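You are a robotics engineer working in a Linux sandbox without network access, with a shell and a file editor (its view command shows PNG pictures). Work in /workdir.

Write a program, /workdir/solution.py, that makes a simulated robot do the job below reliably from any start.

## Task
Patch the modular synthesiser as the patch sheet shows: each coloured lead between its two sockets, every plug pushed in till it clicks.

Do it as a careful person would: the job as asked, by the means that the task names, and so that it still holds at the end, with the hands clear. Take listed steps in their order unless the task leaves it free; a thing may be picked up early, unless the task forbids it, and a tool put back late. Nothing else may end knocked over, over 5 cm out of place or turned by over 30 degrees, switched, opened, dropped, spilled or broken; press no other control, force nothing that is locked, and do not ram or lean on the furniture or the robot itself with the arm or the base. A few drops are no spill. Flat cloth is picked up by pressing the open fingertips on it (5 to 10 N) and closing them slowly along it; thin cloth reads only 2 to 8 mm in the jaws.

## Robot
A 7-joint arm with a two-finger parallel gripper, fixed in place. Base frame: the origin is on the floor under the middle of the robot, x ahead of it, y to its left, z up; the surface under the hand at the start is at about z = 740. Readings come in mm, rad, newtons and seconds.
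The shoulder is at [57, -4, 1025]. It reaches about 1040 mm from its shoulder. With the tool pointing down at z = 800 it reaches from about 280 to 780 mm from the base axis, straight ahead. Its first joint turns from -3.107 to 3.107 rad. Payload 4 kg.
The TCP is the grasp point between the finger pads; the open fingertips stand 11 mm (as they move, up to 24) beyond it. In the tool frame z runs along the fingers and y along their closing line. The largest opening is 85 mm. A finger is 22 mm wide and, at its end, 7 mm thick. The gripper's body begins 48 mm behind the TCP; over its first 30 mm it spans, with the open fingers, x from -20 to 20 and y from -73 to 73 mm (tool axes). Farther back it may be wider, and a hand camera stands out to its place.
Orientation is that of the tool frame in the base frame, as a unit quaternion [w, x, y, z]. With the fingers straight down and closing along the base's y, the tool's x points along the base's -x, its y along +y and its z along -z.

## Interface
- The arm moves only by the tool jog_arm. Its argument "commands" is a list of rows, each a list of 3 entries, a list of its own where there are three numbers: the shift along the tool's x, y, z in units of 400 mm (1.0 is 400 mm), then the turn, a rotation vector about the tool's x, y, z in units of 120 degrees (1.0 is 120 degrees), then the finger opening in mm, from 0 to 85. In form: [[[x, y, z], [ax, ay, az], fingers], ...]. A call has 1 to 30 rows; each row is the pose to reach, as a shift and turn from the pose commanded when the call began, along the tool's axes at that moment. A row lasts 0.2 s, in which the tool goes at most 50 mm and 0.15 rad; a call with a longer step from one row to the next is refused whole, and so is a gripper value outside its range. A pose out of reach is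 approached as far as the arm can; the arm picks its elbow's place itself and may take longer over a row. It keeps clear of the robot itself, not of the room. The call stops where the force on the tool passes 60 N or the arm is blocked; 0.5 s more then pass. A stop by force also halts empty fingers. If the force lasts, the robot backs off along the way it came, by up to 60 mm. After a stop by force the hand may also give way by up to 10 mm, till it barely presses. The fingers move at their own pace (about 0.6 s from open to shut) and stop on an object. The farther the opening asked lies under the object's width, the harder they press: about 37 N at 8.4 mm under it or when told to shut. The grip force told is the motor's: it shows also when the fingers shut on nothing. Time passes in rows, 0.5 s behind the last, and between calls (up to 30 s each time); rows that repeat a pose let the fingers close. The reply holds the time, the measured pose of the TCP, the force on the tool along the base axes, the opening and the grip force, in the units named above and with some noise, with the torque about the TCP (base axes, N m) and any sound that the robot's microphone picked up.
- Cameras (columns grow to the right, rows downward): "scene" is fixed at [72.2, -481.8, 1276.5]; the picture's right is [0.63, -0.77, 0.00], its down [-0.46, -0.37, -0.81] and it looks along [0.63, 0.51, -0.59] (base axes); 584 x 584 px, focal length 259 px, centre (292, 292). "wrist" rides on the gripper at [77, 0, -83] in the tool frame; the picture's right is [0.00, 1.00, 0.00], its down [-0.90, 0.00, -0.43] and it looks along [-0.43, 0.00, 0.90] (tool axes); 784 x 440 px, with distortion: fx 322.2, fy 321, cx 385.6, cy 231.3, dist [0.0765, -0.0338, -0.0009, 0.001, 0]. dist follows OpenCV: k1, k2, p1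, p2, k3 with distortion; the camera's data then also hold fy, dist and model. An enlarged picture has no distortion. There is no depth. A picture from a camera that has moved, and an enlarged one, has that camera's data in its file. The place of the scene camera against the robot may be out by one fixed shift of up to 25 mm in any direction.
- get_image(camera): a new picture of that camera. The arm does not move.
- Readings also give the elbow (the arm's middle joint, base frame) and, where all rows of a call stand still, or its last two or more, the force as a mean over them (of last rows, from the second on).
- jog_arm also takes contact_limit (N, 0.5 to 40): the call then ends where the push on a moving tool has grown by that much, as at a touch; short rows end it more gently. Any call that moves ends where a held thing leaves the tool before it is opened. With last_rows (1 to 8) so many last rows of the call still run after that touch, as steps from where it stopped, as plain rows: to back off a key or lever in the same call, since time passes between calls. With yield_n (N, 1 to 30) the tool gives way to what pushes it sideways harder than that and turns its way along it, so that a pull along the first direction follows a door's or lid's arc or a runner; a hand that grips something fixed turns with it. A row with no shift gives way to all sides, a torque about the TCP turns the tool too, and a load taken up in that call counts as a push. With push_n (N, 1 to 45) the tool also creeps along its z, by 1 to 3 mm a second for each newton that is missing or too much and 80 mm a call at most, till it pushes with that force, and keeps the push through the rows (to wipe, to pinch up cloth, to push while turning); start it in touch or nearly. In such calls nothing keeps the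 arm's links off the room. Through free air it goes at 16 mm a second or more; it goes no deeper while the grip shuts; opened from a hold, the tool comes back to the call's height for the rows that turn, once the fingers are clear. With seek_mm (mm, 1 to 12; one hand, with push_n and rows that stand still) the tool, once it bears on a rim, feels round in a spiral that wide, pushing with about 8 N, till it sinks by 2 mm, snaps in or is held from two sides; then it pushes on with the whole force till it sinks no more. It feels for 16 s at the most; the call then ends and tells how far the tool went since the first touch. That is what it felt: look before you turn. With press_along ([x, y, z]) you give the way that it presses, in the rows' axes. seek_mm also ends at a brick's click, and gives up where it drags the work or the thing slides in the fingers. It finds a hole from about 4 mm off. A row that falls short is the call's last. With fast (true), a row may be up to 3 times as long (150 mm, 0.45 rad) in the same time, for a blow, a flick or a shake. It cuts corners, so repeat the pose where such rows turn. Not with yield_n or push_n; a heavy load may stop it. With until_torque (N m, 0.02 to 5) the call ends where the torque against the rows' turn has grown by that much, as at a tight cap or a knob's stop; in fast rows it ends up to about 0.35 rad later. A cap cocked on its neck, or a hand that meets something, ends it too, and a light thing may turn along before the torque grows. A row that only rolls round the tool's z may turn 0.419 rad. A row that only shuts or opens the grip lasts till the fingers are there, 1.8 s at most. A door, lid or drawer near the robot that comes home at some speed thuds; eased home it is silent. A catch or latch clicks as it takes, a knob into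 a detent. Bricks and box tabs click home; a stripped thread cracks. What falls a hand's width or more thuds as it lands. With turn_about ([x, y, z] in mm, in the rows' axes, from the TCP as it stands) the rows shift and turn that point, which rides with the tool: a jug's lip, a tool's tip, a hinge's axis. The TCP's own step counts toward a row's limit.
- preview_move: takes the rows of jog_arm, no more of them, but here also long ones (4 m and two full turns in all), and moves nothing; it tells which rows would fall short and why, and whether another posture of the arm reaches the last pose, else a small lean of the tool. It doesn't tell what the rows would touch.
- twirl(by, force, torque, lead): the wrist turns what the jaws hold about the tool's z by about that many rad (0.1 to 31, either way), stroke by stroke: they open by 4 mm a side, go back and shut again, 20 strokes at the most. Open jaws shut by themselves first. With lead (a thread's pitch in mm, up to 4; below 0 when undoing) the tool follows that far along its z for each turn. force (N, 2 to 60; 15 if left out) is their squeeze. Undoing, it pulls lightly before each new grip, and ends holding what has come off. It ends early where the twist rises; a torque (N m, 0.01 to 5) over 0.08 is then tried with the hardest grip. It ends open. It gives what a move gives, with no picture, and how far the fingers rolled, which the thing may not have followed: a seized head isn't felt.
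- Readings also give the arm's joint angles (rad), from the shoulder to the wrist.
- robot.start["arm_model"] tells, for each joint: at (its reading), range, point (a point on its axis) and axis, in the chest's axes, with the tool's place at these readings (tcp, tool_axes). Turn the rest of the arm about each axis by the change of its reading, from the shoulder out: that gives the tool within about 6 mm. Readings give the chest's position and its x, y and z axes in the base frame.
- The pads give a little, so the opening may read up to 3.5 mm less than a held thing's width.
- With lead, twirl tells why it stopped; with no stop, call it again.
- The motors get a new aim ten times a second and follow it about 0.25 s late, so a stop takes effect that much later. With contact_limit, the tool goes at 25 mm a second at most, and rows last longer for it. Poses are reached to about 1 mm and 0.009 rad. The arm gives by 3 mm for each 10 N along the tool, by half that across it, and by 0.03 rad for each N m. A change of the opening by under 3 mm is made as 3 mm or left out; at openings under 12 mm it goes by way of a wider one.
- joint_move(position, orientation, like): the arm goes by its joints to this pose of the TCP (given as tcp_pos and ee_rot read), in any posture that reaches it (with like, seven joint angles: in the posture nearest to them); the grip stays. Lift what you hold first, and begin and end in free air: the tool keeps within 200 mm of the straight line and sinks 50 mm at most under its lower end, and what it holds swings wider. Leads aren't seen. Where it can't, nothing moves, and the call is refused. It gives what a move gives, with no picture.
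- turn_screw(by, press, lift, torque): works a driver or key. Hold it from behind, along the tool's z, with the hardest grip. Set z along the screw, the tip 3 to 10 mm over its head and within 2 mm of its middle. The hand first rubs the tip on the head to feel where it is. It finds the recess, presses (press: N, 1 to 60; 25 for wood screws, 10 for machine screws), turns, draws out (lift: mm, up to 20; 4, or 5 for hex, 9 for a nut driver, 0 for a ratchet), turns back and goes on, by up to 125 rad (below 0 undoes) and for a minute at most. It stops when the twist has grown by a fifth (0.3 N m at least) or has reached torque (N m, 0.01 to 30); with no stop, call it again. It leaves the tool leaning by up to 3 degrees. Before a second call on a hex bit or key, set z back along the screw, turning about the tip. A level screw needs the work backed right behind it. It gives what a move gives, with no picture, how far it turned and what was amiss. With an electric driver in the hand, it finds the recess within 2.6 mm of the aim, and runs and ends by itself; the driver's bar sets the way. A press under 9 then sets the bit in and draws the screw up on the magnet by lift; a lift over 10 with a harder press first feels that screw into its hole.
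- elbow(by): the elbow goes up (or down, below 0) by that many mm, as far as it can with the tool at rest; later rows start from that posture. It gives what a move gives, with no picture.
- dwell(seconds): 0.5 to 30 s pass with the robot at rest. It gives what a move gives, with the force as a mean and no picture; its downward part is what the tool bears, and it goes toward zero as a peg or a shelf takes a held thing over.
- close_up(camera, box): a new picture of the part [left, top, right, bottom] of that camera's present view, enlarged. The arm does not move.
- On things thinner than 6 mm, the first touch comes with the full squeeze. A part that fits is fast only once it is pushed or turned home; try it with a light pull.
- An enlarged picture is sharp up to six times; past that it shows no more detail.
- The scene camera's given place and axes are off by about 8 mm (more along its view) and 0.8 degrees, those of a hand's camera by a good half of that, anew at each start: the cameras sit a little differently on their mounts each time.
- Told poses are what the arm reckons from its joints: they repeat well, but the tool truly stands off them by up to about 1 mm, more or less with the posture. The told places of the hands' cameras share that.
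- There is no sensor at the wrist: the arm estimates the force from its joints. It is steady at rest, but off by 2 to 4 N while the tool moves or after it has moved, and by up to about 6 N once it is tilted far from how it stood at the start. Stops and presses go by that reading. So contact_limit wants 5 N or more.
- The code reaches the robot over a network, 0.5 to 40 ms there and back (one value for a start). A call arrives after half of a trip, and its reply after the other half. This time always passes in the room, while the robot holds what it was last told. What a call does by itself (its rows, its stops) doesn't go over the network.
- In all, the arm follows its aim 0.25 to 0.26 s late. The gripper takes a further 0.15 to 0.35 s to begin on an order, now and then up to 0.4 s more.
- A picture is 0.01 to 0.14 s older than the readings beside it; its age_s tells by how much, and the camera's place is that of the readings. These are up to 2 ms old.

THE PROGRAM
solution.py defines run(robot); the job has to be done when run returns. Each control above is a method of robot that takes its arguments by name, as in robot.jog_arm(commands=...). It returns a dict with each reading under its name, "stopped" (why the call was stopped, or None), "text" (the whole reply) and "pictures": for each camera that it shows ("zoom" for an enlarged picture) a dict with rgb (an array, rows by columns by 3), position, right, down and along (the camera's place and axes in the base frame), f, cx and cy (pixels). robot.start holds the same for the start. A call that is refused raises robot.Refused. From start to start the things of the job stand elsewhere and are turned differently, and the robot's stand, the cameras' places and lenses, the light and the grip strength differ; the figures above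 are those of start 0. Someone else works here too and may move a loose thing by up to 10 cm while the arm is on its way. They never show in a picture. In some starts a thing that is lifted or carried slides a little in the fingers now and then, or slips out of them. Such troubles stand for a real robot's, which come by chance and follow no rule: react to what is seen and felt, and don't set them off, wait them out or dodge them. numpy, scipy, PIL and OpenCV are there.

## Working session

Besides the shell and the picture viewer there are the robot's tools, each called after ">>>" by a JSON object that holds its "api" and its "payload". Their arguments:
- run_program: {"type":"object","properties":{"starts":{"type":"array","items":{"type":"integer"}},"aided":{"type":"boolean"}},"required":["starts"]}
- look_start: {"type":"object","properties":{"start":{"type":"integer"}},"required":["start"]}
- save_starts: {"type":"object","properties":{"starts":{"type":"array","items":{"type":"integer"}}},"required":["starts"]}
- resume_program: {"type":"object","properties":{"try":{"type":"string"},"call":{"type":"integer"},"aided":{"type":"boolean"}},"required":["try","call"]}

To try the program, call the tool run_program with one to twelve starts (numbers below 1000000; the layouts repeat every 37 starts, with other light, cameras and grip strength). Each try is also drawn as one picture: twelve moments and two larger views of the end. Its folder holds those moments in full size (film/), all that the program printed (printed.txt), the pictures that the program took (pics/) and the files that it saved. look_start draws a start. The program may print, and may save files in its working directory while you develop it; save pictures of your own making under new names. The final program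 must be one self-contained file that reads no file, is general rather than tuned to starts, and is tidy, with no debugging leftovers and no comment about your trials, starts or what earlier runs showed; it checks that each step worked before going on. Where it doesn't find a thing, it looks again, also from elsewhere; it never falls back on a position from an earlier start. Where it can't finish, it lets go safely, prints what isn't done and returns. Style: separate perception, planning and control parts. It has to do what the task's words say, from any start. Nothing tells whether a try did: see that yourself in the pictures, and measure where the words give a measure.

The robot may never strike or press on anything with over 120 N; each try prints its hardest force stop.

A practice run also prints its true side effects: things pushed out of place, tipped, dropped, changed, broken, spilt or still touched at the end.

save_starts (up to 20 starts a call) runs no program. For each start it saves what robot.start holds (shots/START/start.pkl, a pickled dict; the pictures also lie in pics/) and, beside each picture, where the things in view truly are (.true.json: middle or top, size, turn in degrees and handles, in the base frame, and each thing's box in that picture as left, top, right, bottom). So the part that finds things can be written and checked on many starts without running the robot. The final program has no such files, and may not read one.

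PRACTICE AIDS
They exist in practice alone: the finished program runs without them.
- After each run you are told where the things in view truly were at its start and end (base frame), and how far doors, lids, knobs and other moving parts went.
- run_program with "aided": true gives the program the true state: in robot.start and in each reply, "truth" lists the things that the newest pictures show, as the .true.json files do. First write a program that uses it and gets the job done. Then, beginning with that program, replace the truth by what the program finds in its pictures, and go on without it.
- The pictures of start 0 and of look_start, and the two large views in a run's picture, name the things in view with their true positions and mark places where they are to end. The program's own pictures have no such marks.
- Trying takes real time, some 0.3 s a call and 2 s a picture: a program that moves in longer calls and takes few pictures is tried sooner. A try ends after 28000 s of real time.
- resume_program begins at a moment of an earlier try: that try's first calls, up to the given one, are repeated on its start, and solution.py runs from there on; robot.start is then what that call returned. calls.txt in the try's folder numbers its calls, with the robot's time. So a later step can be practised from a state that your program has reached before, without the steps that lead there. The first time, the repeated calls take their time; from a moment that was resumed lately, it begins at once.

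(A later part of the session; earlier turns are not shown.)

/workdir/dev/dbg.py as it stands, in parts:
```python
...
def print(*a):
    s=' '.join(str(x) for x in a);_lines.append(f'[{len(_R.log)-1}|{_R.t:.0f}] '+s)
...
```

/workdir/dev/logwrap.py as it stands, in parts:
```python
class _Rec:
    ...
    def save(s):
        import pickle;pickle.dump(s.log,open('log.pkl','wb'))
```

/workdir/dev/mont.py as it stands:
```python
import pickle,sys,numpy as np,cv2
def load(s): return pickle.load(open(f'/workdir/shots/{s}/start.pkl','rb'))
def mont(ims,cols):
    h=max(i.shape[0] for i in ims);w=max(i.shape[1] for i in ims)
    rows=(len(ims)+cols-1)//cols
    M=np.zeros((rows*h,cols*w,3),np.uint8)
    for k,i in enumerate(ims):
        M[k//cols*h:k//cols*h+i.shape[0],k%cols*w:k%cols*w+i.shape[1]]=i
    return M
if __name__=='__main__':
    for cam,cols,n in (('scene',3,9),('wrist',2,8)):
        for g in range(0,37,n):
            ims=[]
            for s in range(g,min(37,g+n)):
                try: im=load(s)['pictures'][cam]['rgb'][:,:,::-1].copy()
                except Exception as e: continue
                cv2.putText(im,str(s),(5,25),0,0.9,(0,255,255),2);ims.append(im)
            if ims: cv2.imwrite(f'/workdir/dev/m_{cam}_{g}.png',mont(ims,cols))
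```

```bash
cd /workdir; sed -n 381,711p dev/src/80_job.py
```

```text
        stopped = arm.nudge_to(start.shifted(-inward * (PIN_LENGTH + 4)), 4.0, contact_limit=FIRM_PULL)
        if stopped or arm.force > DRAG_FORCE or not arm.holds_plug:
            arm.nudge_to(start, 4.0, contact_limit=FIRM_PULL)
            return False
        del self.entered[number]
        self.clicked.discard(number)
        arm.nudge_to(start.shifted(-inward * STANDOFF), 10.0)
        return True

    def aim(self, number, taken):
        """Bring the pin close to that socket in two steps, each after a look at both; returns the last pose."""
        grip = synth = None
        for gap in (PIN_LENGTH + 23, PIN_LENGTH + 3):
            seen, view = self.lookout.sight_grip(taken)
            grip, synth = seen or grip, self.lookout.sight_socket(number, view) or synth
            if synth is None and gap < PIN_LENGTH + 10:
                raise Setback("the panel is not where it was seen")
            pose = inserting_pose(self.kinematics, synth or self.synth, grip or taken, number, gap)
            if pose is None or not self.arm.holds_plug:
                raise Setback(f"the {taken.colour} plug is not held properly")
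            self.arm.creep([pose], CORD_LIMIT)
        return pose

    def insert(self, number, grip):
        """From before the socket, bring the pin into it and push it home; one that does not click comes out again."""
        arm, inward = self.arm, self.synth.inward
        for _ in range(3):
            pose = self.aim(number, grip)
            clicks = arm.clicks
            arm.press(inward, SEEKING_FORCE, seek_mm=4, turn_about=pose.to_tool(self.synth.socket(number)).tolist())
            travelled = (arm.pose.place - pose.place) @ inward
            if arm.clicks > clicks:
                self.entered[number] = grip.colour
                return self.clicked.add(number)
            if travelled > 12:
                self.entered[number] = grip.colour
                arm.nudge_to(pose.shifted(inward * (travelled - 1)), 10.0)
                if self.push_home(number) or not (arm.holds_plug and self.draw_out(number)):
                    return None
                break
            arm.follow([pose.shifted(-inward * (STANDOFF - PIN_LENGTH))], stride=10.0)
        raise Setback(f"the plug did not go home in socket {number}")

    def take_seated(self, number, gap):
        """Take hold of the plug that stands so far out of that socket; returns the grip."""
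        colour = self.entered[number]
        level = lying_plug(colour, np.zeros(3), 0, 0)
        for tilt in (22.0, 27.0, 18.0, 14.0, *STRETCHING_TILTS):
            grip = level.in_tool(grasp_pose(level, tilt, False, 0).shifted(np.array([-3.0, 0, -3.0])))
            pose = holding(grip, self.synth.plug_at(number, colour, max(gap, 0.0)))
            way = approach_from_above(self.kinematics, self.synth.desk_z, [
                pose.shifted(UP * 45), pose, *(pose.shifted(self.synth.inward * far) for far in (gap + 6, -STANDOFF))])
            if way:
                self.lookout.travel(*way)
                self.arm.set_opening(GRASP_OPENING)
                self.arm.follow([pose.shifted(UP * 45)], stride=25.0)
                self.arm.lower_to(pose, TOUCH_LIMIT)
                self.arm.set_opening(0.0)
                if not self.arm.holds_plug:
                    raise Setback(f"the fingers did not get hold of the plug in socket {number}")
                return grip
        raise Setback(f"the plug in socket {number} is out of reach")

    # ---- whole steps

    def make(self, move, planner):
        """Make a move; where it fails, put the plug down before the Setback goes on."""
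        taken = grip = self.pick_up(move)
        stage = None
        try:
            self.carry([self.kinematics.within_reach(self.trail[0].shifted(UP * 25))], CORD_LIMIT)
            grip = self.lookout.sight_grip(taken)[0] or taken
            if move.socket and not inserting_pose(self.kinematics, self.synth, grip, move.socket, STANDOFF):
                raise Setback("the plug sits too far turned in the fingers")
            start = self.arm.pose.turned_near(self.trail[-1].azimuth)
            for stage, corners in move.stages(self.synth, self.kinematics, start, grip).items():
                if stage == "lower":
                    self.arm.lower_to(corners[-1].shifted(UP), TOUCH_LIMIT)
                else:
                    self.carry(corners, STAGE_LIMITS.get(stage))
            if move.socket:
                self.insert(move.socket, taken)
        except Setback:
            if self.arm.holds_something and move.socket not in self.entered:
                near_panel = stage in ("cross", "lay", "approach")
                if not (near_panel and self.lay_down(planner, move.socket, grip, move.park)):
                    self.bring_back()
            raise
        self.let_go()

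    def press_again(self, number, gap):
        """Push on a plug that is in its socket but not home."""
        self.take_seated(number, gap)
        self.push_home(number)
        self.let_go()

    def unplug(self, number, gap, planner):
        """Take a plug out of its socket again, and lay it on the desk."""
        grip = self.take_seated(number, gap)
        if not self.draw_out(number):
            raise Setback(f"the plug did not come out of socket {number}")
        if not self.lay_down(planner, number, grip, None):
            self.insert(number, grip)
        self.let_go()

    # ---- the case

    def take_case(self, side, goal):
        """Take hold of the sloping edge of that cheek: low down or, where a plug is in the way, higher up."""
        arm, inward = self.arm, self.synth.inward
        stations = HIGH_STATIONS if (SOCKET_COUNT if side > 0 else 1) in self.entered else LOW_STATIONS
        station = stations[self.missed_cheeks % len(stations)]
        approach = cheek_approach(self.kinematics, self.synth, side, station, goal)
        if approach is None:
            raise Setback("the end of the case is out of reach")
        grasp, way = approach
        self.lookout.travel(*way)
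        arm.set_opening(GRASP_OPENING)
        arm.follow([grasp.shifted(-inward * 30), grasp.shifted(-inward * 10)], stride=25.0)
        arm.nudge_to(grasp.shifted(inward * 8), 2.0, contact_limit=6)
        arm.set_opening(0.0)
        if abs(arm.width - CHEEK_WIDTH) > 3:
            self.missed_cheeks += 1
            raise Setback("the fingers did not get hold of the case")

    def hop(self, side, goal):
        """Tip the case by that end and set it down in the goal's stand, so that its foot steps over a cord."""
        self.take_case(side, goal)
        corners = [self.arm.pose, *hop_corners(self.synth, side, self.arm.pose, goal)]
        rows = [pose for leg in zip(corners, corners[1:]) for pose in [*resampled(leg, 8.0), leg[1]]]
        if self.arm.jog(rows):
            raise Setback("the end of the case did not stay lifted")
        self.let_go()

    def get_clear(self):
        try:
            if self.arm.opening == 0:
                self.let_go()
            self.lookout.rise()
        except Setback as setback:
            print("The hand could not be drawn back:", setback)


# =============================================================================
# Control: the job
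# =============================================================================

MOST_ROUNDS, MOST_IDLE_ROUNDS, MOST_SECOND_TRIES, MOST_SHORTENINGS = 60, 16, 5, 2

# So many hops are made over a cord that looks caught, so many over one that was felt to be, and so many back.
MOST_HOPS_BY_SIGHT, MOST_HOPS, MOST_RETURNS = 4, 7, 3

# A case that the hand has left farther than this from where it stood is put back.
MOST_DISPLACEMENT = 42.0

# How far a plug may seem to stand out: one that has clicked, in a far look, and one that has not, in close ones.
CLICKED_GAP, SILENT_GAP = 6.0, 2.0

# A plug that was not heard to click counts as home only after so many tries to put it in afresh.
SILENT_REDOS = 2


class Job:
    """Looks, lets the planner choose a move, makes it, and looks again, till every plug is home."""

    def __init__(self, robot):
        self.arm = Arm(robot)
        self.lookout = Lookout(self.arm)
        self.hand = Hand(self.arm, self.lookout)
        self.start_view = View(robot.start["pictures"]["wrist"], self.arm.calibration)
        self.history = History()
        self.gaps = {}
        self.pressed = set()
        self.snagged = set()
        self.second_tries = collections.Counter()
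        self.shortenings = collections.Counter()
        self.hops = collections.Counter()
        self.redos = collections.Counter()
        self.returns = 0

    def is_home(self, number):
        gap = self.gaps.get(number, math.inf)
        if number in self.hand.clicked:
            return gap < CLICKED_GAP
        return gap < SILENT_GAP and number in self.pressed and self.redos[number] >= SILENT_REDOS

    def unfinished(self):
        """The sockets that do not yet have their plug home, with the colour that belongs there."""
        return {number: colour for colour, sockets in self.lookout.patch.items() for number in sockets
                if not self.is_home(number)}

    def check_sockets(self):
        """Measure how far each plug that was put in stands out; where there is doubt, look closely."""
        self.lookout.look_at_panel()
        self.gaps = {}
        for number, colour in list(self.hand.entered.items()):
            gap = seated_gap(self.lookout.views, self.lookout.synth, number, colour)
            if gap is None or gap > CLICKED_GAP or number not in self.hand.clicked:
                gap = self.lookout.socket_gap(number, colour)
            if gap is None:
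                del self.hand.entered[number]
                self.hand.clicked.discard(number)
            else:
                self.gaps[number] = gap
        self.pressed &= set(self.gaps)

    def move_case(self, hop):
        if hop is None:
            raise Setback("there is no room to move the case")
        try:
            self.hand.hop(*hop)
        except Setback:
            self.history.case_slips += 1
            raise

    def unhook(self, planner, colour, side):
        """Step that foot of the case out of the loop of that cord; a deep loop is shortened first."""
        stand = self.hand.keep_stand()
        hop = planner.best_hop([side], stand, 1.0, SHORT_SLIDE)
        if hop is None and self.shortenings[colour] < MOST_SHORTENINGS:
            self.shortenings[colour] += 1
            move = planner.shortening_move(colour, side)
            if move:
                return self.attempt(move, planner)
        self.hops[colour] += 1
        self.snagged.discard(colour)
        self.move_case(hop or planner.best_hop([side], stand, 1.0))

    def case_astray(self):
        """Whether the hand has left the case out of place, and it is yet to be put back."""
        return (self.hand.stand is not None and self.returns < MOST_RETURNS
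                and self.lookout.synth.distance_from(self.hand.stand) > MOST_DISPLACEMENT)

    def restore_case(self, planner):
        self.returns += 1
        self.move_case(planner.best_hop([1, -1], self.hand.stand, 4.0))

    def redo(self, number, planner):
        """Take the plug out of that socket, so that it can be put in afresh."""
        self.redos[number] += 1
        self.pressed.discard(number)
        self.second_tries[number] = 0
        self.hand.unplug(number, self.gaps[number], planner)

    def attempt(self, move, planner):
        self.history.note(move, planner.synth)
        try:
            self.hand.make(move, planner)
        except Setback as setback:
            self.history.failures.append(move.plug)
            if isinstance(setback, Contact):
                self.snagged.add(move.plug.colour)
            raise

    def finish_lead(self, number, planner, thorough):
        """Go on with the lead whose first plug is in that socket; where its other plug cannot be had, start afresh."""
        colour = self.hand.entered[number]
        move = planner.best_move(colour) if self.second_tries[number] < MOST_SECOND_TRIES else None
        if move:
            self.second_tries[number] += 1
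            self.attempt(move, planner)
        elif thorough:
            self.redo(number, planner)
        else:
            raise Setback(f"the other {colour} plug cannot be taken")

    def begin_lead(self, planner):
        """Begin the next lead, once no cord lies round a foot of the case."""
        if self.case_astray() and planner.waiting.isdisjoint(self.hops):
            return self.restore_case(planner)
        for colour in sorted(planner.waiting):
            most_hops, leeway = (MOST_HOPS, 20.0) if colour in self.snagged else (MOST_HOPS_BY_SIGHT, 4.0)
            side = planner.scene.ringed_foot(colour, leeway)
            if side and self.hops[colour] < most_hops:
                return self.unhook(planner, colour, side)
        move = planner.next_move()
        if move:
            return self.attempt(move, planner)
        raise Setback("no loose plug can be taken")

    def one_step(self, thorough):
        """Do the next step towards the patch."""
        entered = self.hand.entered
        unsure = [number for number in entered if not self.is_home(number)]
        if unsure and unsure[0] not in self.pressed:
            self.pressed.add(unsure[0])
            return self.hand.press_again(unsure[0], self.gaps[unsure[0]])
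        self.lookout.look_at_leads(dict(entered), thorough)
        planner = Planner(self.lookout.scene, self.lookout.patch, self.arm.kinematics, self.history)
        begun = [number for number, colour in entered.items() if planner.free_sockets(colour)]
        if unsure:
            return self.redo(unsure[0], planner)
        if begun:
            return self.finish_lead(begun[0], planner, thorough)
        return self.begin_lead(planner)

    def work(self):
        self.lookout.search_synth(self.start_view)
        self.lookout.calibrate()
        self.lookout.read_patch()
        fewest, idle_rounds, thorough = math.inf, 0, True
        for _ in range(MOST_ROUNDS):
            self.check_sockets()
            left = len(self.unfinished())
            if not left and not self.case_astray():
                return
            idle_rounds = 0 if left < fewest else idle_rounds + 1
            fewest = min(fewest, left)
            if idle_rounds > MOST_IDLE_ROUNDS:
                break
            try:
                self.one_step(thorough)
                thorough = False
            except Setback as setback:
                print("Setback:", setback)
                self.hand.get_clear()
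                thorough = True
        raise GiveUp("too many steps failed")


def run(robot):
    job = Job(robot)
    try:
        job.work()
        print("Patched:", ", ".join(f"{colour} {a} to {b}" for colour, (a, b) in job.lookout.patch.items()))
        for number in sorted(set(job.hand.entered) - job.hand.clicked):
            print(f"The plug in socket {number} looks home, but was not heard to click.")
    except Exception as reason:
        job.hand.get_clear()
        left = ", ".join(f"{colour} in socket {number}" for number, colour in job.unfinished().items())
        print(f"Stopped: {reason}. Not done: {left or 'the whole patch'}.")
```

```bash
cd /workdir/runs/050_start1013; sed -n 270,420p calls.txt | awk '{printf "%s:%s:%s ", $1,$2,$4} END{print ""}'; ls pics | grep png | tr '\n' ' '
```

```text
270:699.9:joint_move 271:699.9:get_image 272:706.3:joint_move 273:706.3:get_image 274:713.1:joint_move 275:716.8:joint_move 276:726.0:joint_move 277:729.6:joint_move 278:732.6:joint_move 279:734.3:jog_arm 280:736.5:jog_arm 281:736.5:close_up 282:738.0:jog_arm 283:738.0:close_up 284:739.4:jog_arm 285:740.9:jog_arm 286:743.3:jog_arm 287:744.6:jog_arm 288:746.3:jog_arm 289:746.3:close_up 290:757.3:jog_arm 291:767.6:jog_arm 292:773.7:jog_arm 293:780.0:jog_arm 294:782.6:jog_arm 295:782.6:close_up 296:783.8:jog_arm 297:783.8:close_up 298:785.3:jog_arm 299:794.6:jog_arm 300:795.5:jog_arm 301:798.0:jog_arm 302:800.5:jog_arm 303:803.0:jog_arm 304:805.5:jog_arm 305:807.3:jog_arm 306:808.8:jog_arm 307:810.2:jog_arm 308:812.7:jog_arm 309:815.2:jog_arm 310:817.7:jog_arm 311:819.8:jog_arm 312:821.8:jog_arm 313:823.3:jog_arm 314:824.2:jog_arm 315:828.6:jog_arm 316:831.4:joint_move 317:832.9:jog_arm 318:832.9:get_image 319:836.2:joint_move 320:836.2:close_up 321:841.9:joint_move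 322:841.9:close_up 323:844.7:joint_move 324:848.4:joint_move 325:857.0:joint_move 326:860.6:joint_move 327:863.5:joint_move 328:865.4:jog_arm 329:867.3:jog_arm 330:870.3:jog_arm 331:871.6:jog_arm 332:874.1:jog_arm 333:876.6:jog_arm 334:879.1:jog_arm 335:881.7:jog_arm 336:884.2:jog_arm 337:886.7:jog_arm 338:888.8:jog_arm 339:890.3:jog_arm 340:894.9:jog_arm 341:897.5:joint_move 342:899.2:jog_arm 343:899.2:get_image 344:902.9:joint_move 345:902.9:close_up 346:907.5:joint_move 347:907.5:close_up 348:911.9:joint_move 349:913.4:jog_arm 350:915.3:jog_arm 351:918.3:jog_arm 352:919.4:jog_arm 353:921.9:jog_arm 354:924.0:jog_arm 355:926.2:jog_arm 356:927.7:jog_arm 357:928.8:jog_arm 358:933.0:jog_arm 359:935.6:joint_move 360:937.1:jog_arm 361:937.1:get_image 362:940.8:joint_move 363:940.8:close_up 364:945.4:joint_move 365:945.4:close_up 366:949.5:joint_move 367:951.2:jog_arm 368:953.1:jog_arm 369:956.1:jog_arm 370:957.6:jog_arm 371:960.1:jog_arm 372:962.6:jog_arm 373:965.1:jog_arm 374:967.6:jog_arm 375:970.2:jog_arm 376:972.7:jog_arm 377:974.4:jog_arm 378:975.9:jog_arm 379:980.5:jog_arm 380:983.1:joint_move 381:984.6:jog_arm 382:984.6:get_image 383:988.4:joint_move 384:988.4:close_up 385:992.9:joint_move 386:992.9:close_up 387:997.3:joint_move 388:998.8:jog_arm 389:1000.7:jog_arm 390:1003.7:jog_arm 391:1005.0:jog_arm 392:1007.5:jog_arm 393:1009.6:jog_arm 394:1011.7:jog_arm 395:1013.2:jog_arm 396:1014.4:jog_arm 397:1018.7:jog_arm 398:1021.2:joint_move 399:1022.9:jog_arm 400:1023.0:get_image 401:1026.7:joint_move 402:1026.7:close_up 403:1031.2:joint_move 404:1031.2:close_up 405:1035.3:joint_move 406:1037.2:jog_arm 407:1039.1:jog_arm 408:1042.1:jog_arm 409:1043.4:jog_arm 410:1045.9:jog_arm 411:1048.4:jog_arm 412:1050.9:jog_arm 413:1053.4:jog_arm 414:1055.9:jog_arm 415:1058.4:jog_arm 416:1060.2:jog_arm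 417:1061.7:jog_arm 418:1066.2:jog_arm 419:1068.8:joint_move 420:1070.3:jog_arm 
000_scene.png 000_wrist.png 002_wrist.png 005_wrist.png 007_wrist.png 010_wrist.png 012_wrist.png 015_zoom.png 017_wrist.png 020_wrist.png 023_wrist.png 053_wrist.png 055_wrist.png 058_wrist.png 063_zoom.png 065_zoom.png 072_zoom.png 079_zoom.png 081_zoom.png 091_wrist.png 095_zoom.png 097_zoom.png 104_zoom.png 108_zoom.png 110_zoom.png 119_wrist.png 121_wrist.png 124_wrist.png 129_zoom.png 131_zoom.png 137_zoom.png 146_zoom.png 149_zoom.png 158_wrist.png 167_zoom.png 169_zoom.png 177_zoom.png 181_zoom.png 182_wrist.png 184_zoom.png 193_wrist.png 195_wrist.png 197_wrist.png 202_zoom.png 204_zoom.png 210_zoom.png 219_wrist.png 221_wrist.png 223_wrist.png 232_zoom.png 234_zoom.png 249_wrist.png 251_wrist.png 254_wrist.png 258_zoom.png 260_zoom.png 276_wrist.png 278_wrist.png 280_wrist.png 289_zoom.png 291_zoom.png 297_zoom.png 310_wrist.png 312_wrist.png 315_wrist.png 323_zoom.png 325_zoom.png 332_zoom.png 338_zoom.png 340_zoom.png 363_wrist.png 365_zoom.png 367_zoom.png 389_wrist.png 391_zoom.png 393_zoom.png 408_wrist.png 410_zoom.png 412_zoom.png 430_wrist.png 432_zoom.png 434_zoom.png 448_wrist.png 451_zoom.png 453_zoom.png 470_wrist.png 472_zoom.png 474_zoom.png 489_wrist.png 491_zoom.png 493_zoom.png 511_wrist.png 513_zoom.png 515_zoom.png 529_wrist.png 531_zoom.png 534_zoom.png 551_wrist.png 553_zoom.png 555_zoom.png 570_wrist.png 572_zoom.png 574_zoom.png 591_wrist.png 593_zoom.png 596_zoom.png 610_wrist.png 612_zoom.png 614_zoom.png 
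```

```bash
cd /workdir/runs/050_start1013/pics; python - <<'E'
from PIL import Image, ImageDraw
names=['332_zoom','338_zoom','340_zoom','363_wrist','365_zoom','367_zoom']
W,H=784,440
im=Image.new('RGB',(W*2,H*3))
for i,n in enumerate(names):
    a=Image.open(n+'.png').convert('RGB'); print(n,a.size)
    a.thumbnail((W,H)); ImageDraw.Draw(a).text((5,5),n,fill='white'); im.paste(a,((i%2)*W,(i//2)*H))
im.save('/tmp/m1013.png')
E
```

```text
332_zoom (784, 443)
338_zoom (784, 443)
340_zoom (784, 443)
363_wrist (784, 440)
365_zoom (784, 443)
367_zoom (784, 443)
```

View /tmp/m1013.png

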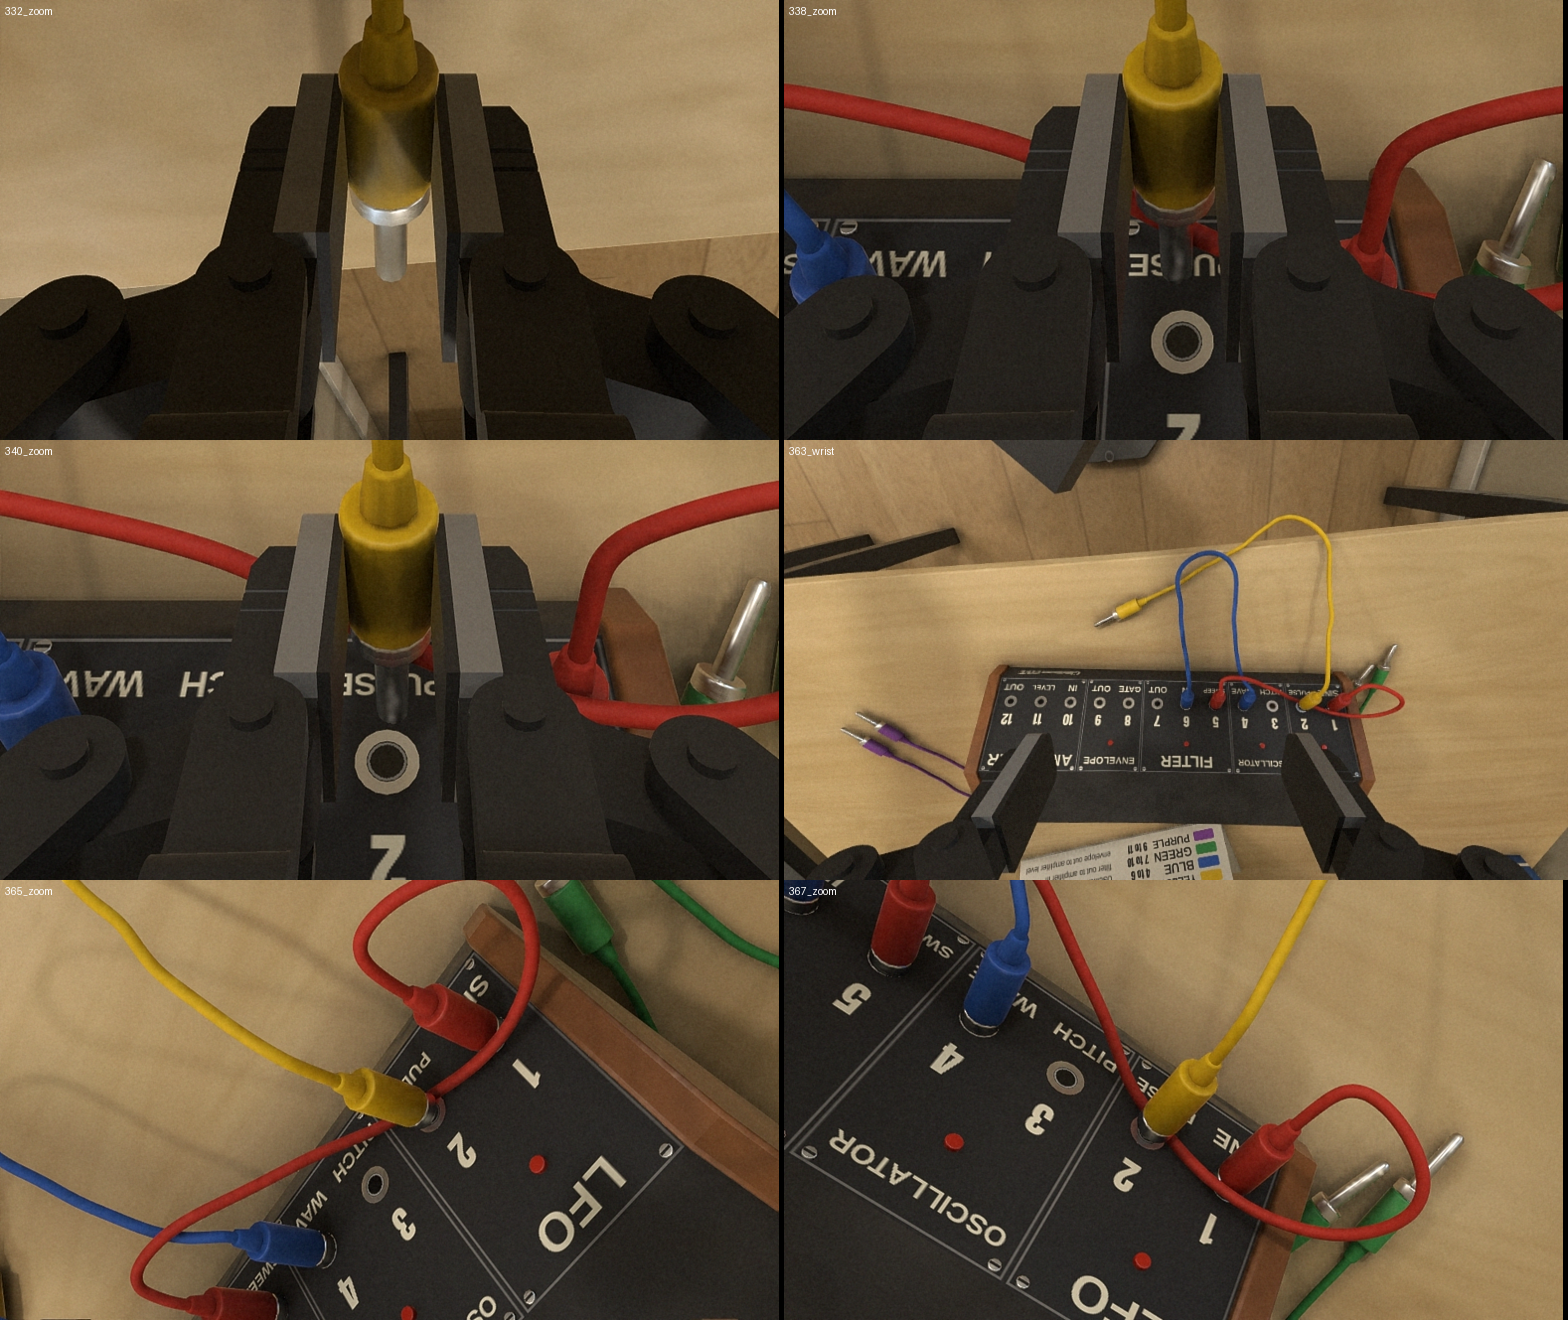

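```bash
cd /workdir; cat dev/src/70_arm.py; cat dev/dbg.py | head -120; cat dev/mkres.py
```

```text
# =============================================================================
# Control: the arm
# =============================================================================

MOST_ROWS = 30
WIDE_OPEN = 85.0
TOUCH_LIMIT, CORD_LIMIT = 7.0, 14.0


class Setback(Exception):
    """A step did not work, and the job is taken up again from a new look."""


class Contact(Setback):
    """A move was stopped on its way."""


class Shortfall(Setback):
    """The arm did not reach a pose."""


class Refusal(Setback):
    """The robot would not make a move."""


class Arm:
    """The robot's controls, in terms of poses."""

    def __init__(self, robot):
        self.robot = robot
        self.reading = robot.start
        self.opening = min(robot.start["width"], WIDE_OPEN)
        self.clicks = 0
        self.calibration = Calibration()
        self.kinematics = Kinematics(robot.start)

    @property
    def pose(self):
        w, x, y, z = self.reading["ee_rot"]
        return Pose.from_axes(self.reading["tcp_pos"], Rotation.from_quat([x, y, z, w]).as_matrix())

    @property
    def joints(self):
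        return np.array(self.reading["joint angles"])

    @property
    def width(self):
        return self.reading["width"]

    @property
    def force(self):
        return np.linalg.norm(self.reading["ft_force"])

    @property
    def holds_something(self):
        return self.opening == 0 and self.width > 2

    @property
    def holds_plug(self):
        return self.opening == 0 and PLUG_WIDTH - 3.0 < self.width < PLUG_WIDTH + 2.5

    def call(self, control, **arguments):
        try:
            reply = getattr(self.robot, control)(**arguments)
        except self.robot.Refused as refusal:
            raise Refusal(f"{control} was refused: {refusal}") from refusal
        self.clicks += any(line.startswith("heard") and ("snap" in line or "click" in line)
                           for line in reply["text"].splitlines())
        return reply

    def jog(self, poses, **options):
        """One call through the poses; returns why it stopped, or None."""
        here = self.pose
        rows = [[(here.to_tool(pose.place) / 400).tolist(),
                 (turn_vector(here.axes.T @ pose.axes) / math.radians(120)).tolist(), self.opening]
                for pose in poses]
        self.reading = self.call("jog_arm", commands=rows, **options)
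        return self.reading["stopped"]

    def follow(self, corners, stride=35.0, smoothing=2, **options):
        """Go through the corners, and raise a Setback where the last is not reached."""
        start = self.pose.turned_near(corners[0].azimuth)
        poses = resampled([start, *fine_path(self.kinematics, start, corners, stride)], stride)
        for part in np.array_split(np.arange(len(poses)), math.ceil(len(poses) / (MOST_ROWS - smoothing))):
            rows = smoothed(self.pose.turned_near(poses[part[0]].azimuth), [poses[i] for i in part], smoothing)
            self._arrive(rows, **options)

    def _arrive(self, rows, **options):
        """Run the rows, and make up for a small miss, such as a load that has gone leaves behind."""
        for _ in range(3):
            stopped = self.jog(rows + rows[-1:], **options)
            if stopped:
                raise Contact(stopped.split(";")[0])
            here = self.pose.turned_near(rows[-1].azimuth)
            miss = row_count(here, rows[-1], 16)
            if miss < 0.3:
                return
            if miss > 2 or self.force > 14:
                break
            rows = resampled([here, rows[-1]], 16)
        raise Shortfall("the arm fell short of a pose")

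    def creep(self, corners, limit):
        """Go slowly through the corners, stopping at a push of that size."""
        self.follow(corners, stride=25.0, smoothing=1, contact_limit=limit)

    def nudge_to(self, pose, stride, **options):
        """Go straight to a pose nearby; returns why the call stopped, or None."""
        return self.jog(resampled([self.pose.turned_near(pose.azimuth), pose], stride) + [pose], **options)

    def lower_to(self, pose, limit):
        """Go slowly down to the pose, or till something is touched; returns how far over it the tool ends.

        A stop that leaves hardly any push may be an error of the force reading, so the way is tried once more.
        """
        for _ in range(2):
            near = [pose.shifted(UP * 8)] if self.pose.place[2] > pose.place[2] + 16 else []
            rows = resampled([self.pose.turned_near(pose.azimuth), *near], 25.0) if near else []
            rows += resampled([(rows or [self.pose.turned_near(pose.azimuth)])[-1], pose], 2.5)
            if not self.jog(rows + rows[-1:], contact_limit=limit) or self.force > limit / 2:
                break
        return self.pose.place[2] - pose.place[2]

    def swing_to(self, joints, pose=None):
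        """Go by the joints to that posture, or to the pose in the posture nearest to it."""
        place, axes = (pose.place, pose.axes) if pose else self.kinematics.forward(joints)[:2]
        x, y, z, w = Rotation.from_matrix(axes).as_quat()
        self.reading = self.call("joint_move", position=place.tolist(), orientation=[w, x, y, z], like=joints.tolist())
        if self.reading["stopped"]:
            raise Contact(self.reading["stopped"])

    def set_opening(self, opening):
        if opening != self.opening:
            self.opening = opening
            self.jog([self.pose] * 2)

    def press(self, way, force, **options):
        """Push the tool that way with that force."""
        self.jog([self.pose] * 10, push_n=force, press_along=(way @ self.pose.axes).tolist(), **options)

    def view(self):
        return View(self.call("get_image", camera="wrist")["pictures"]["wrist"], self.calibration)

    def close_view(self, point, zoom):
        """An enlarged picture about that point."""
        start = View(self.robot.start["pictures"]["wrist"], self.calibration)
        at_start = Pose.from_axes(self.kinematics.tool_place, self.kinematics.tool_axes)
        pixel = start.project(at_start.to_base(self.pose.to_tool(point)))
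        half = start.size / (2 * zoom)
        middle = np.clip(pixel, half, start.size - half)
        box = [int(round(value)) for value in (*(middle - half), *(middle + half))]
        return View(self.call("close_up", camera="wrist", box=box)["pictures"]["zoom"], self.calibration)


# ---- development wrapper
import time as _time, pickle as _pickle, traceback as _tb
_lines=[]
_print=print
def print(*a):
    s=' '.join(str(x) for x in a);_lines.append(f'[{len(_R.log)-1}|{_R.t:.0f}] '+s)
class _Rec:
    def __init__(s,robot): s._r=robot;s.start=robot.start;s.Refused=robot.Refused;s.log=[('start',{},s._strip(robot.start))];s.t=0;s.truth={}
    def _strip(s,r):
        r=dict(r);r['pictures']={c:{k:v for k,v in p.items() if k!='rgb'} for c,p in r.get('pictures',{}).items()};return r
    def __getattr__(s,name):
        f=getattr(s._r,name)
        def g(**kw):
            r=f(**kw);s.log.append((name,kw,s._strip(r)));s.t=r.get('t',s.t)
            x=[l for l in r.get('text','').splitlines() if l.startswith(('heard','stopped','the tool went'))]
            if x: print('   ~',name,' | '.join(x)[:170])
            return r
        return g
def _sy(): return _J.lookout.synth
def _fmt(x):
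    d=_sy().desk_coordinates
    if isinstance(x,Move):
        return f'{x.plug.colour}@{d(x.plug.place).round()} az{wrap(x.plug.azimuth-_sy().azimuth):.0f} tilt{x.tilt} f{int(x.flipped)} l{x.lean:.0f} -> {x.socket or d(x.goal.place).round()} park{None if x.park is None else d(x.park)[:2].round()} turn{x.turn:.0f}'+('' if x.draw is None else f' draw{d(x.draw)[:2].round()}')+('' if x.twin is None else f' bend{bend_side(x.plug,x.twin):.0f}')
    if isinstance(x,Plug): return f'{x.place.round(1)} th{math.degrees(math.atan2(x.axis[2],-x.axis[0])):.1f}'
    if isinstance(x,float): return f'{x:.1f}'
    if isinstance(x,Synth): return f'{d(x.foot(1))[:2].round()-(190,-2)} {d(x.foot(-1))[:2].round()-(-190,-2)}'
    if isinstance(x,(Planner,Pose)): return ''
    return str(x)
def _trace(cls,name,before=False):
    f=getattr(cls,name)
    def g(j,*a,**k):
        if before: print(name,*[_fmt(x) for x in a])
        r=f(j,*a,**k)
        d=_sy().desk_coordinates
        if name=='look_at_leads':
            _states.append((len(_R.log)-1,j.synth.origin,j.synth.azimuth,j.arm.calibration.mount.copy(),j.arm.calibration.wood,j.scene.edge))
            _scenes.append((len(_R.log)-1,{**j.scene.__dict__,'synth':(j.synth.origin,j.synth.azimuth),'loose':{c:[(p.place,p.axis) for p in ps] for c,ps in j.scene.loose.items()},'maps':{c:cv2.imencode('.png',(m*255).astype(np.uint8))[1] for c,m in j.scene.maps.items()}},[(p.colour,p.place,p.axis) for p in _J.history.failures]))
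            print('survey',len(j.scene.seated),' '.join(f'{c[0]}({d(p.place)[0]:.0f},{d(p.place)[1]:.0f},{wrap(p.azimuth-j.synth.azimuth):.0f})' for c,ps in j.scene.loose.items() for p in ps))
            for c in j.patch:
                lp=j.scene.hidden_loop(c)
                if lp is not None and min(distance_outside(lp,j.synth.foot(s_)) for s_ in (1,-1))<30: print('  loop',c,round(min(distance_outside(lp,j.synth.foot(s_)) for s_ in (1,-1))),'off',_J.hand.stand and round(j.synth.distance_from(_J.hand.stand)))
            if len(_states)>=_MAXROUNDS: raise GiveUp('round limit of the test')
        elif name=='check_sockets': print('  gaps',{n:round(float(g_),1) for n,g_ in j.gaps.items()})
        elif name=='sight_plug': print('  plug',d(r[0].place).round(1),f'az{wrap(r[0].azimuth-j.synth.azimuth):.1f} p{r[0].pitch:.1f}')
        elif name=='sight_socket': print('  socket',r and ((r.origin-j.synth.origin)@j.synth.panel_axes).round(1))
        elif name=='lower_to':
            if r>2: print('  lowered short by',_fmt(r))
        elif name=='socket_gap': print('  socket_gap',*a,_fmt(r))
        elif not before: print(' ',name,_fmt(r[0] if isinstance(r,tuple) else r))
        return r
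    setattr(cls,name,g)
_states=[];_scenes=[];_MAXROUNDS=99
#EXPERIMENT
for _n in ('look_at_leads','sight_plug','sight_grip','sight_socket','socket_gap'): _trace(Lookout,_n)
_trace(Job,'check_sockets');_trace(Arm,'lower_to');_trace(Job,'unhook',True)
for _n in ('make','press_again','push_home','hop','bring_back','lay_down','unplug'): _trace(Hand,_n,True)
for _n in ('draw_out',): _trace(Hand,_n)
_init=Job.__init__
def _init2(s,robot):
    global _J
    _J=s;_init(s,robot)
Job.__init__=_init2
_run=run
def run(robot):
    global _R
    _R=_Rec(robot);t0=_time.time();np.set_printoptions(suppress=True)
    try: _run(_R)
    except Exception: print(_tb.format_exc())
    finally:
        _pickle.dump(_R.log,open('log.pkl','wb'));_pickle.dump(_states,open('states.pkl','wb'));_pickle.dump(_scenes,open('scenes.pkl','wb'))
        open('trace.txt','w').write('\n'.join(_lines)+'\n')
        _print(_lines[-1][-300:],'| setbacks',sum('Setback:' in l for l in _lines),'| real',round(_time.time()-t0))
_w=Job.work
def _w2(j):
    try: _w(j)
    except (GiveUp,Setback): raise
    except Exception: print(_tb.format_exc());raise
Job.work=_w2
# mkres.py run call "entered dict" "clicked set" [body.py] : debug build that resumes the job (or runs a body) at that call
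from lib import *
import subprocess,offplan
r,c=sys.argv[1],int(sys.argv[2])
cal,sy,e=state_at(rdir(r),c);L=rlog(rdir(r));S=dict(L[0][2]);S.pop('truth',None);S.pop('text',None)
def plain(x):
    if isinstance(x,dict): return {k:plain(v) for k,v in x.items()}
    if isinstance(x,(np.ndarray,np.generic)): return x.tolist()
    if isinstance(x,(list,tuple)): return [plain(v) for v in x]
    return x
op=[x[1]['commands'][-1][2] for x in L[:c+1] if x[0]=='jog_arm'][-1]
now=plain(next(x[2] for x in L[c::-1] if 'tcp_pos' in x[2]));now.pop('truth',None)
body=''.join('    '+l for l in open(sys.argv[5])) if len(sys.argv)>5 else '    _work(job)\n'
subprocess.run('./mk.sh')
open('../solution.py','a').write(f'''
_S={plain(S)!r}
_S['pictures']['wrist']['rgb']=np.full((440,784,3),128,np.uint8)
_recinit=_Rec.__init__
def _ri(s,robot):
    _recinit(s,robot);s.now=robot.start if 'tcp_pos' in robot.start else {now!r};s.start=_S;s.log[0]=('start',{{}},s._strip(_S))
_Rec.__init__=_ri
_work=Job.work
def _resumed(job):
    arm,lo,hand=job.arm,job.lookout,job.hand
    arm.reading=_R.now;arm.opening={op};arm.calibration.mount=np.array({cal.mount.tolist()});arm.calibration.wood=np.array({np.asarray(cal.wood).tolist()})
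    sy=lo.synth=Synth(np.array({sy.origin.tolist()}),{float(sy.azimuth)});lo.patch={offplan.PATCH!r}
    hand.entered.update({sys.argv[3]});hand.clicked.update({sys.argv[4]})
    lo.calibrate=lo.read_patch=lambda:None
    _ss=lo.search_synth
    def once(v): lo.search_synth=_ss
    lo.search_synth=once
{body}
Job.work=_resumed
''')
```

```bash
cd /workdir/runs; ls -ld --time-style=full-iso 049_* 050_* | awk '{print $7,$9}' | cut -c1-8,19-; nproc; uptime; cd ..; ls shots | tr '\n' ' ' | cut -c1-400; echo; cat dev/lib.py | head -60; cat dev/tr.sh; cat dev/ed.py
```

```text
04:09:09 049_start1001
04:11:13 049_start1002
04:09:13 049_start1003
04:07:50 049_start1004
04:08:55 049_start1005
04:11:36 049_start1006
04:10:14 049_start1007
04:09:45 049_start1008
04:09:08 049_start1009
04:08:58 049_start1010
04:15:26 049_start1011
04:10:14 049_start1012
05:31:21 050_start1013
05:22:25 050_start1014
05:22:38 050_start1015
05:20:21 050_start1016
05:21:38 050_start1017
05:23:35 050_start1018
05:20:11 050_start1019
05:23:13 050_start1020
05:22:05 050_start1021
05:20:41 050_start1022
05:26:26 050_start1023
05:24:51 050_start1024
2
 07:51:51 up 1 day,  7:47,  0 users,  load average: 0.00, 0.00, 0.00
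0 1 10 11 12 13 14 15 16 17 18 19 2 20 21 22 23 24 25 26 27 28 29 3 30 31 32 33 34 35 36 4 5 6 7 8 9 

import glob,pickle,json,time,sys
_src=''.join(open(f).read() for f in sorted(glob.glob('/workdir/dev/src/*.py')))
open('/workdir/dev/built.py','w').write(_src)
sys.path.insert(0,'/workdir/dev')
from built import *
from mont import mont,load
np.set_printoptions(suppress=True,precision=2,linewidth=170)
def things(s):
    T={}
    for c in ('scene','wrist'):
        for t in json.load(open(f'/workdir/shots/{s}/pics/000_{c}.true.json'))['things']: T[(t['name'],tuple(t['centre']))]=t
    return list(T.values())
def true_plug(t):
    a=direction(t['yaw']-90,t['tilt']-90);return Plug(t['name'].split()[0],np.array(t['centre'])-14*a,a)
def true_synth(T):
    for t in T:
        if t['name'].startswith('mod'): return Synth(np.array(t['centre'])-61.6*heading(t['yaw']+90)-7*UP,t['yaw']+90)
def pic(f):
    j=json.load(open(f[:-4]+'.json'));j['rgb']=cv2.imread(f)[:,:,::-1].copy();return j
def rlog(d): return pickle.load(open(d+'/log.pkl','rb'))
def run_views(d,cal,kind='wrist'):
    return [View(pic(f),cal) for f in sorted(glob.glob(f'{d}/pics/*_{kind}.png'))]
def survey_of(d):
    cal=Calibration();V=run_views(d,cal)[:7]
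    sy=next(s for s in map(find_synth,V) if s)
    for reach in (9,3.5,3.5): sy,m=fit_synth(V,sy,reach,10,True)
    cal.learn_wood(V,sy);return cal,V,sy
def rdir(r): return r if r.startswith('/') else f'/workdir/runs/{r.replace("_","_start")}'
def run_pics(d):
    L=rlog(d);F=sorted((f for f in glob.glob(d+'/pics/*.png') if not f.split('/')[-1].startswith('000')),key=lambda f:int(f.split('/')[-1].split('_')[0]))
    return dict(zip([i for i,x in enumerate(L) if x[0] in('get_image','close_up')],F))
def pose_at(L,i):
    r=next(x[2] for x in L[i::-1] if 'tcp_pos' in x[2]);w,x,y,z=r['ee_rot']
    return Pose.from_axes(r['tcp_pos'],Rotation.from_quat([x,y,z,w]).as_matrix())
def state_at(d,i):
    S=pickle.load(open(d+'/states.pkl','rb'));s=([x for x in S if x[0]<=i] or S[:1])[-1]
    cal=Calibration();cal.mount=s[3];cal.wood=s[4];return cal,Synth(s[1],s[2]),s[5]
def view_at(d,i): return View(pic(run_pics(d)[i]),state_at(d,i)[0])
def truth_at(L,i):
    T=L[i][2].get('truth',[]);return T['things'] if isinstance(T,dict) else T
#!/bin/bash
# short trace
for r in "$@"; do echo "== $r"; grep -vE '\]   (plug|sight_grip|socket )' /workdir/runs/${r/_/_start}/trace.txt | sed -E 's/; the commanded pose.*//; s/the force on the tool changed by as much as was asked/CONTACT/; s/it sank and bears again, or is held from two sides/sank/; s/the tool went since the first touch/went/; s/stopped in row [0-9]+: //; s/   ~ jog_arm/ ~/; s/[\x27]//g; s/\. +/ /g; s/parkNone //' | awk '/went:.*snap.*sank/{next} /gaps/{ if ($0 !~ /: ([4-9]|[1-9][0-9]|inf)/) next; } /survey/{ if (!ENVIRON["S"]) next } {print}' | cut -c1-170; done
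def sub(path, old, new):
    s=open('src/'+path).read()
    assert s.count(old)==1, (path, s.count(old), old[:70])
    open('src/'+path,'w').write(s.replace(old,new))
def between(path,a,b,new):
    s=open('src/'+path).read();assert s.count(a)==1,(path,s.count(a),a)
    i=s.index(a);k=s.index(b,i) if b else len(s);open('src/'+path,'w').write(s[:i]+new+s[k:])
```

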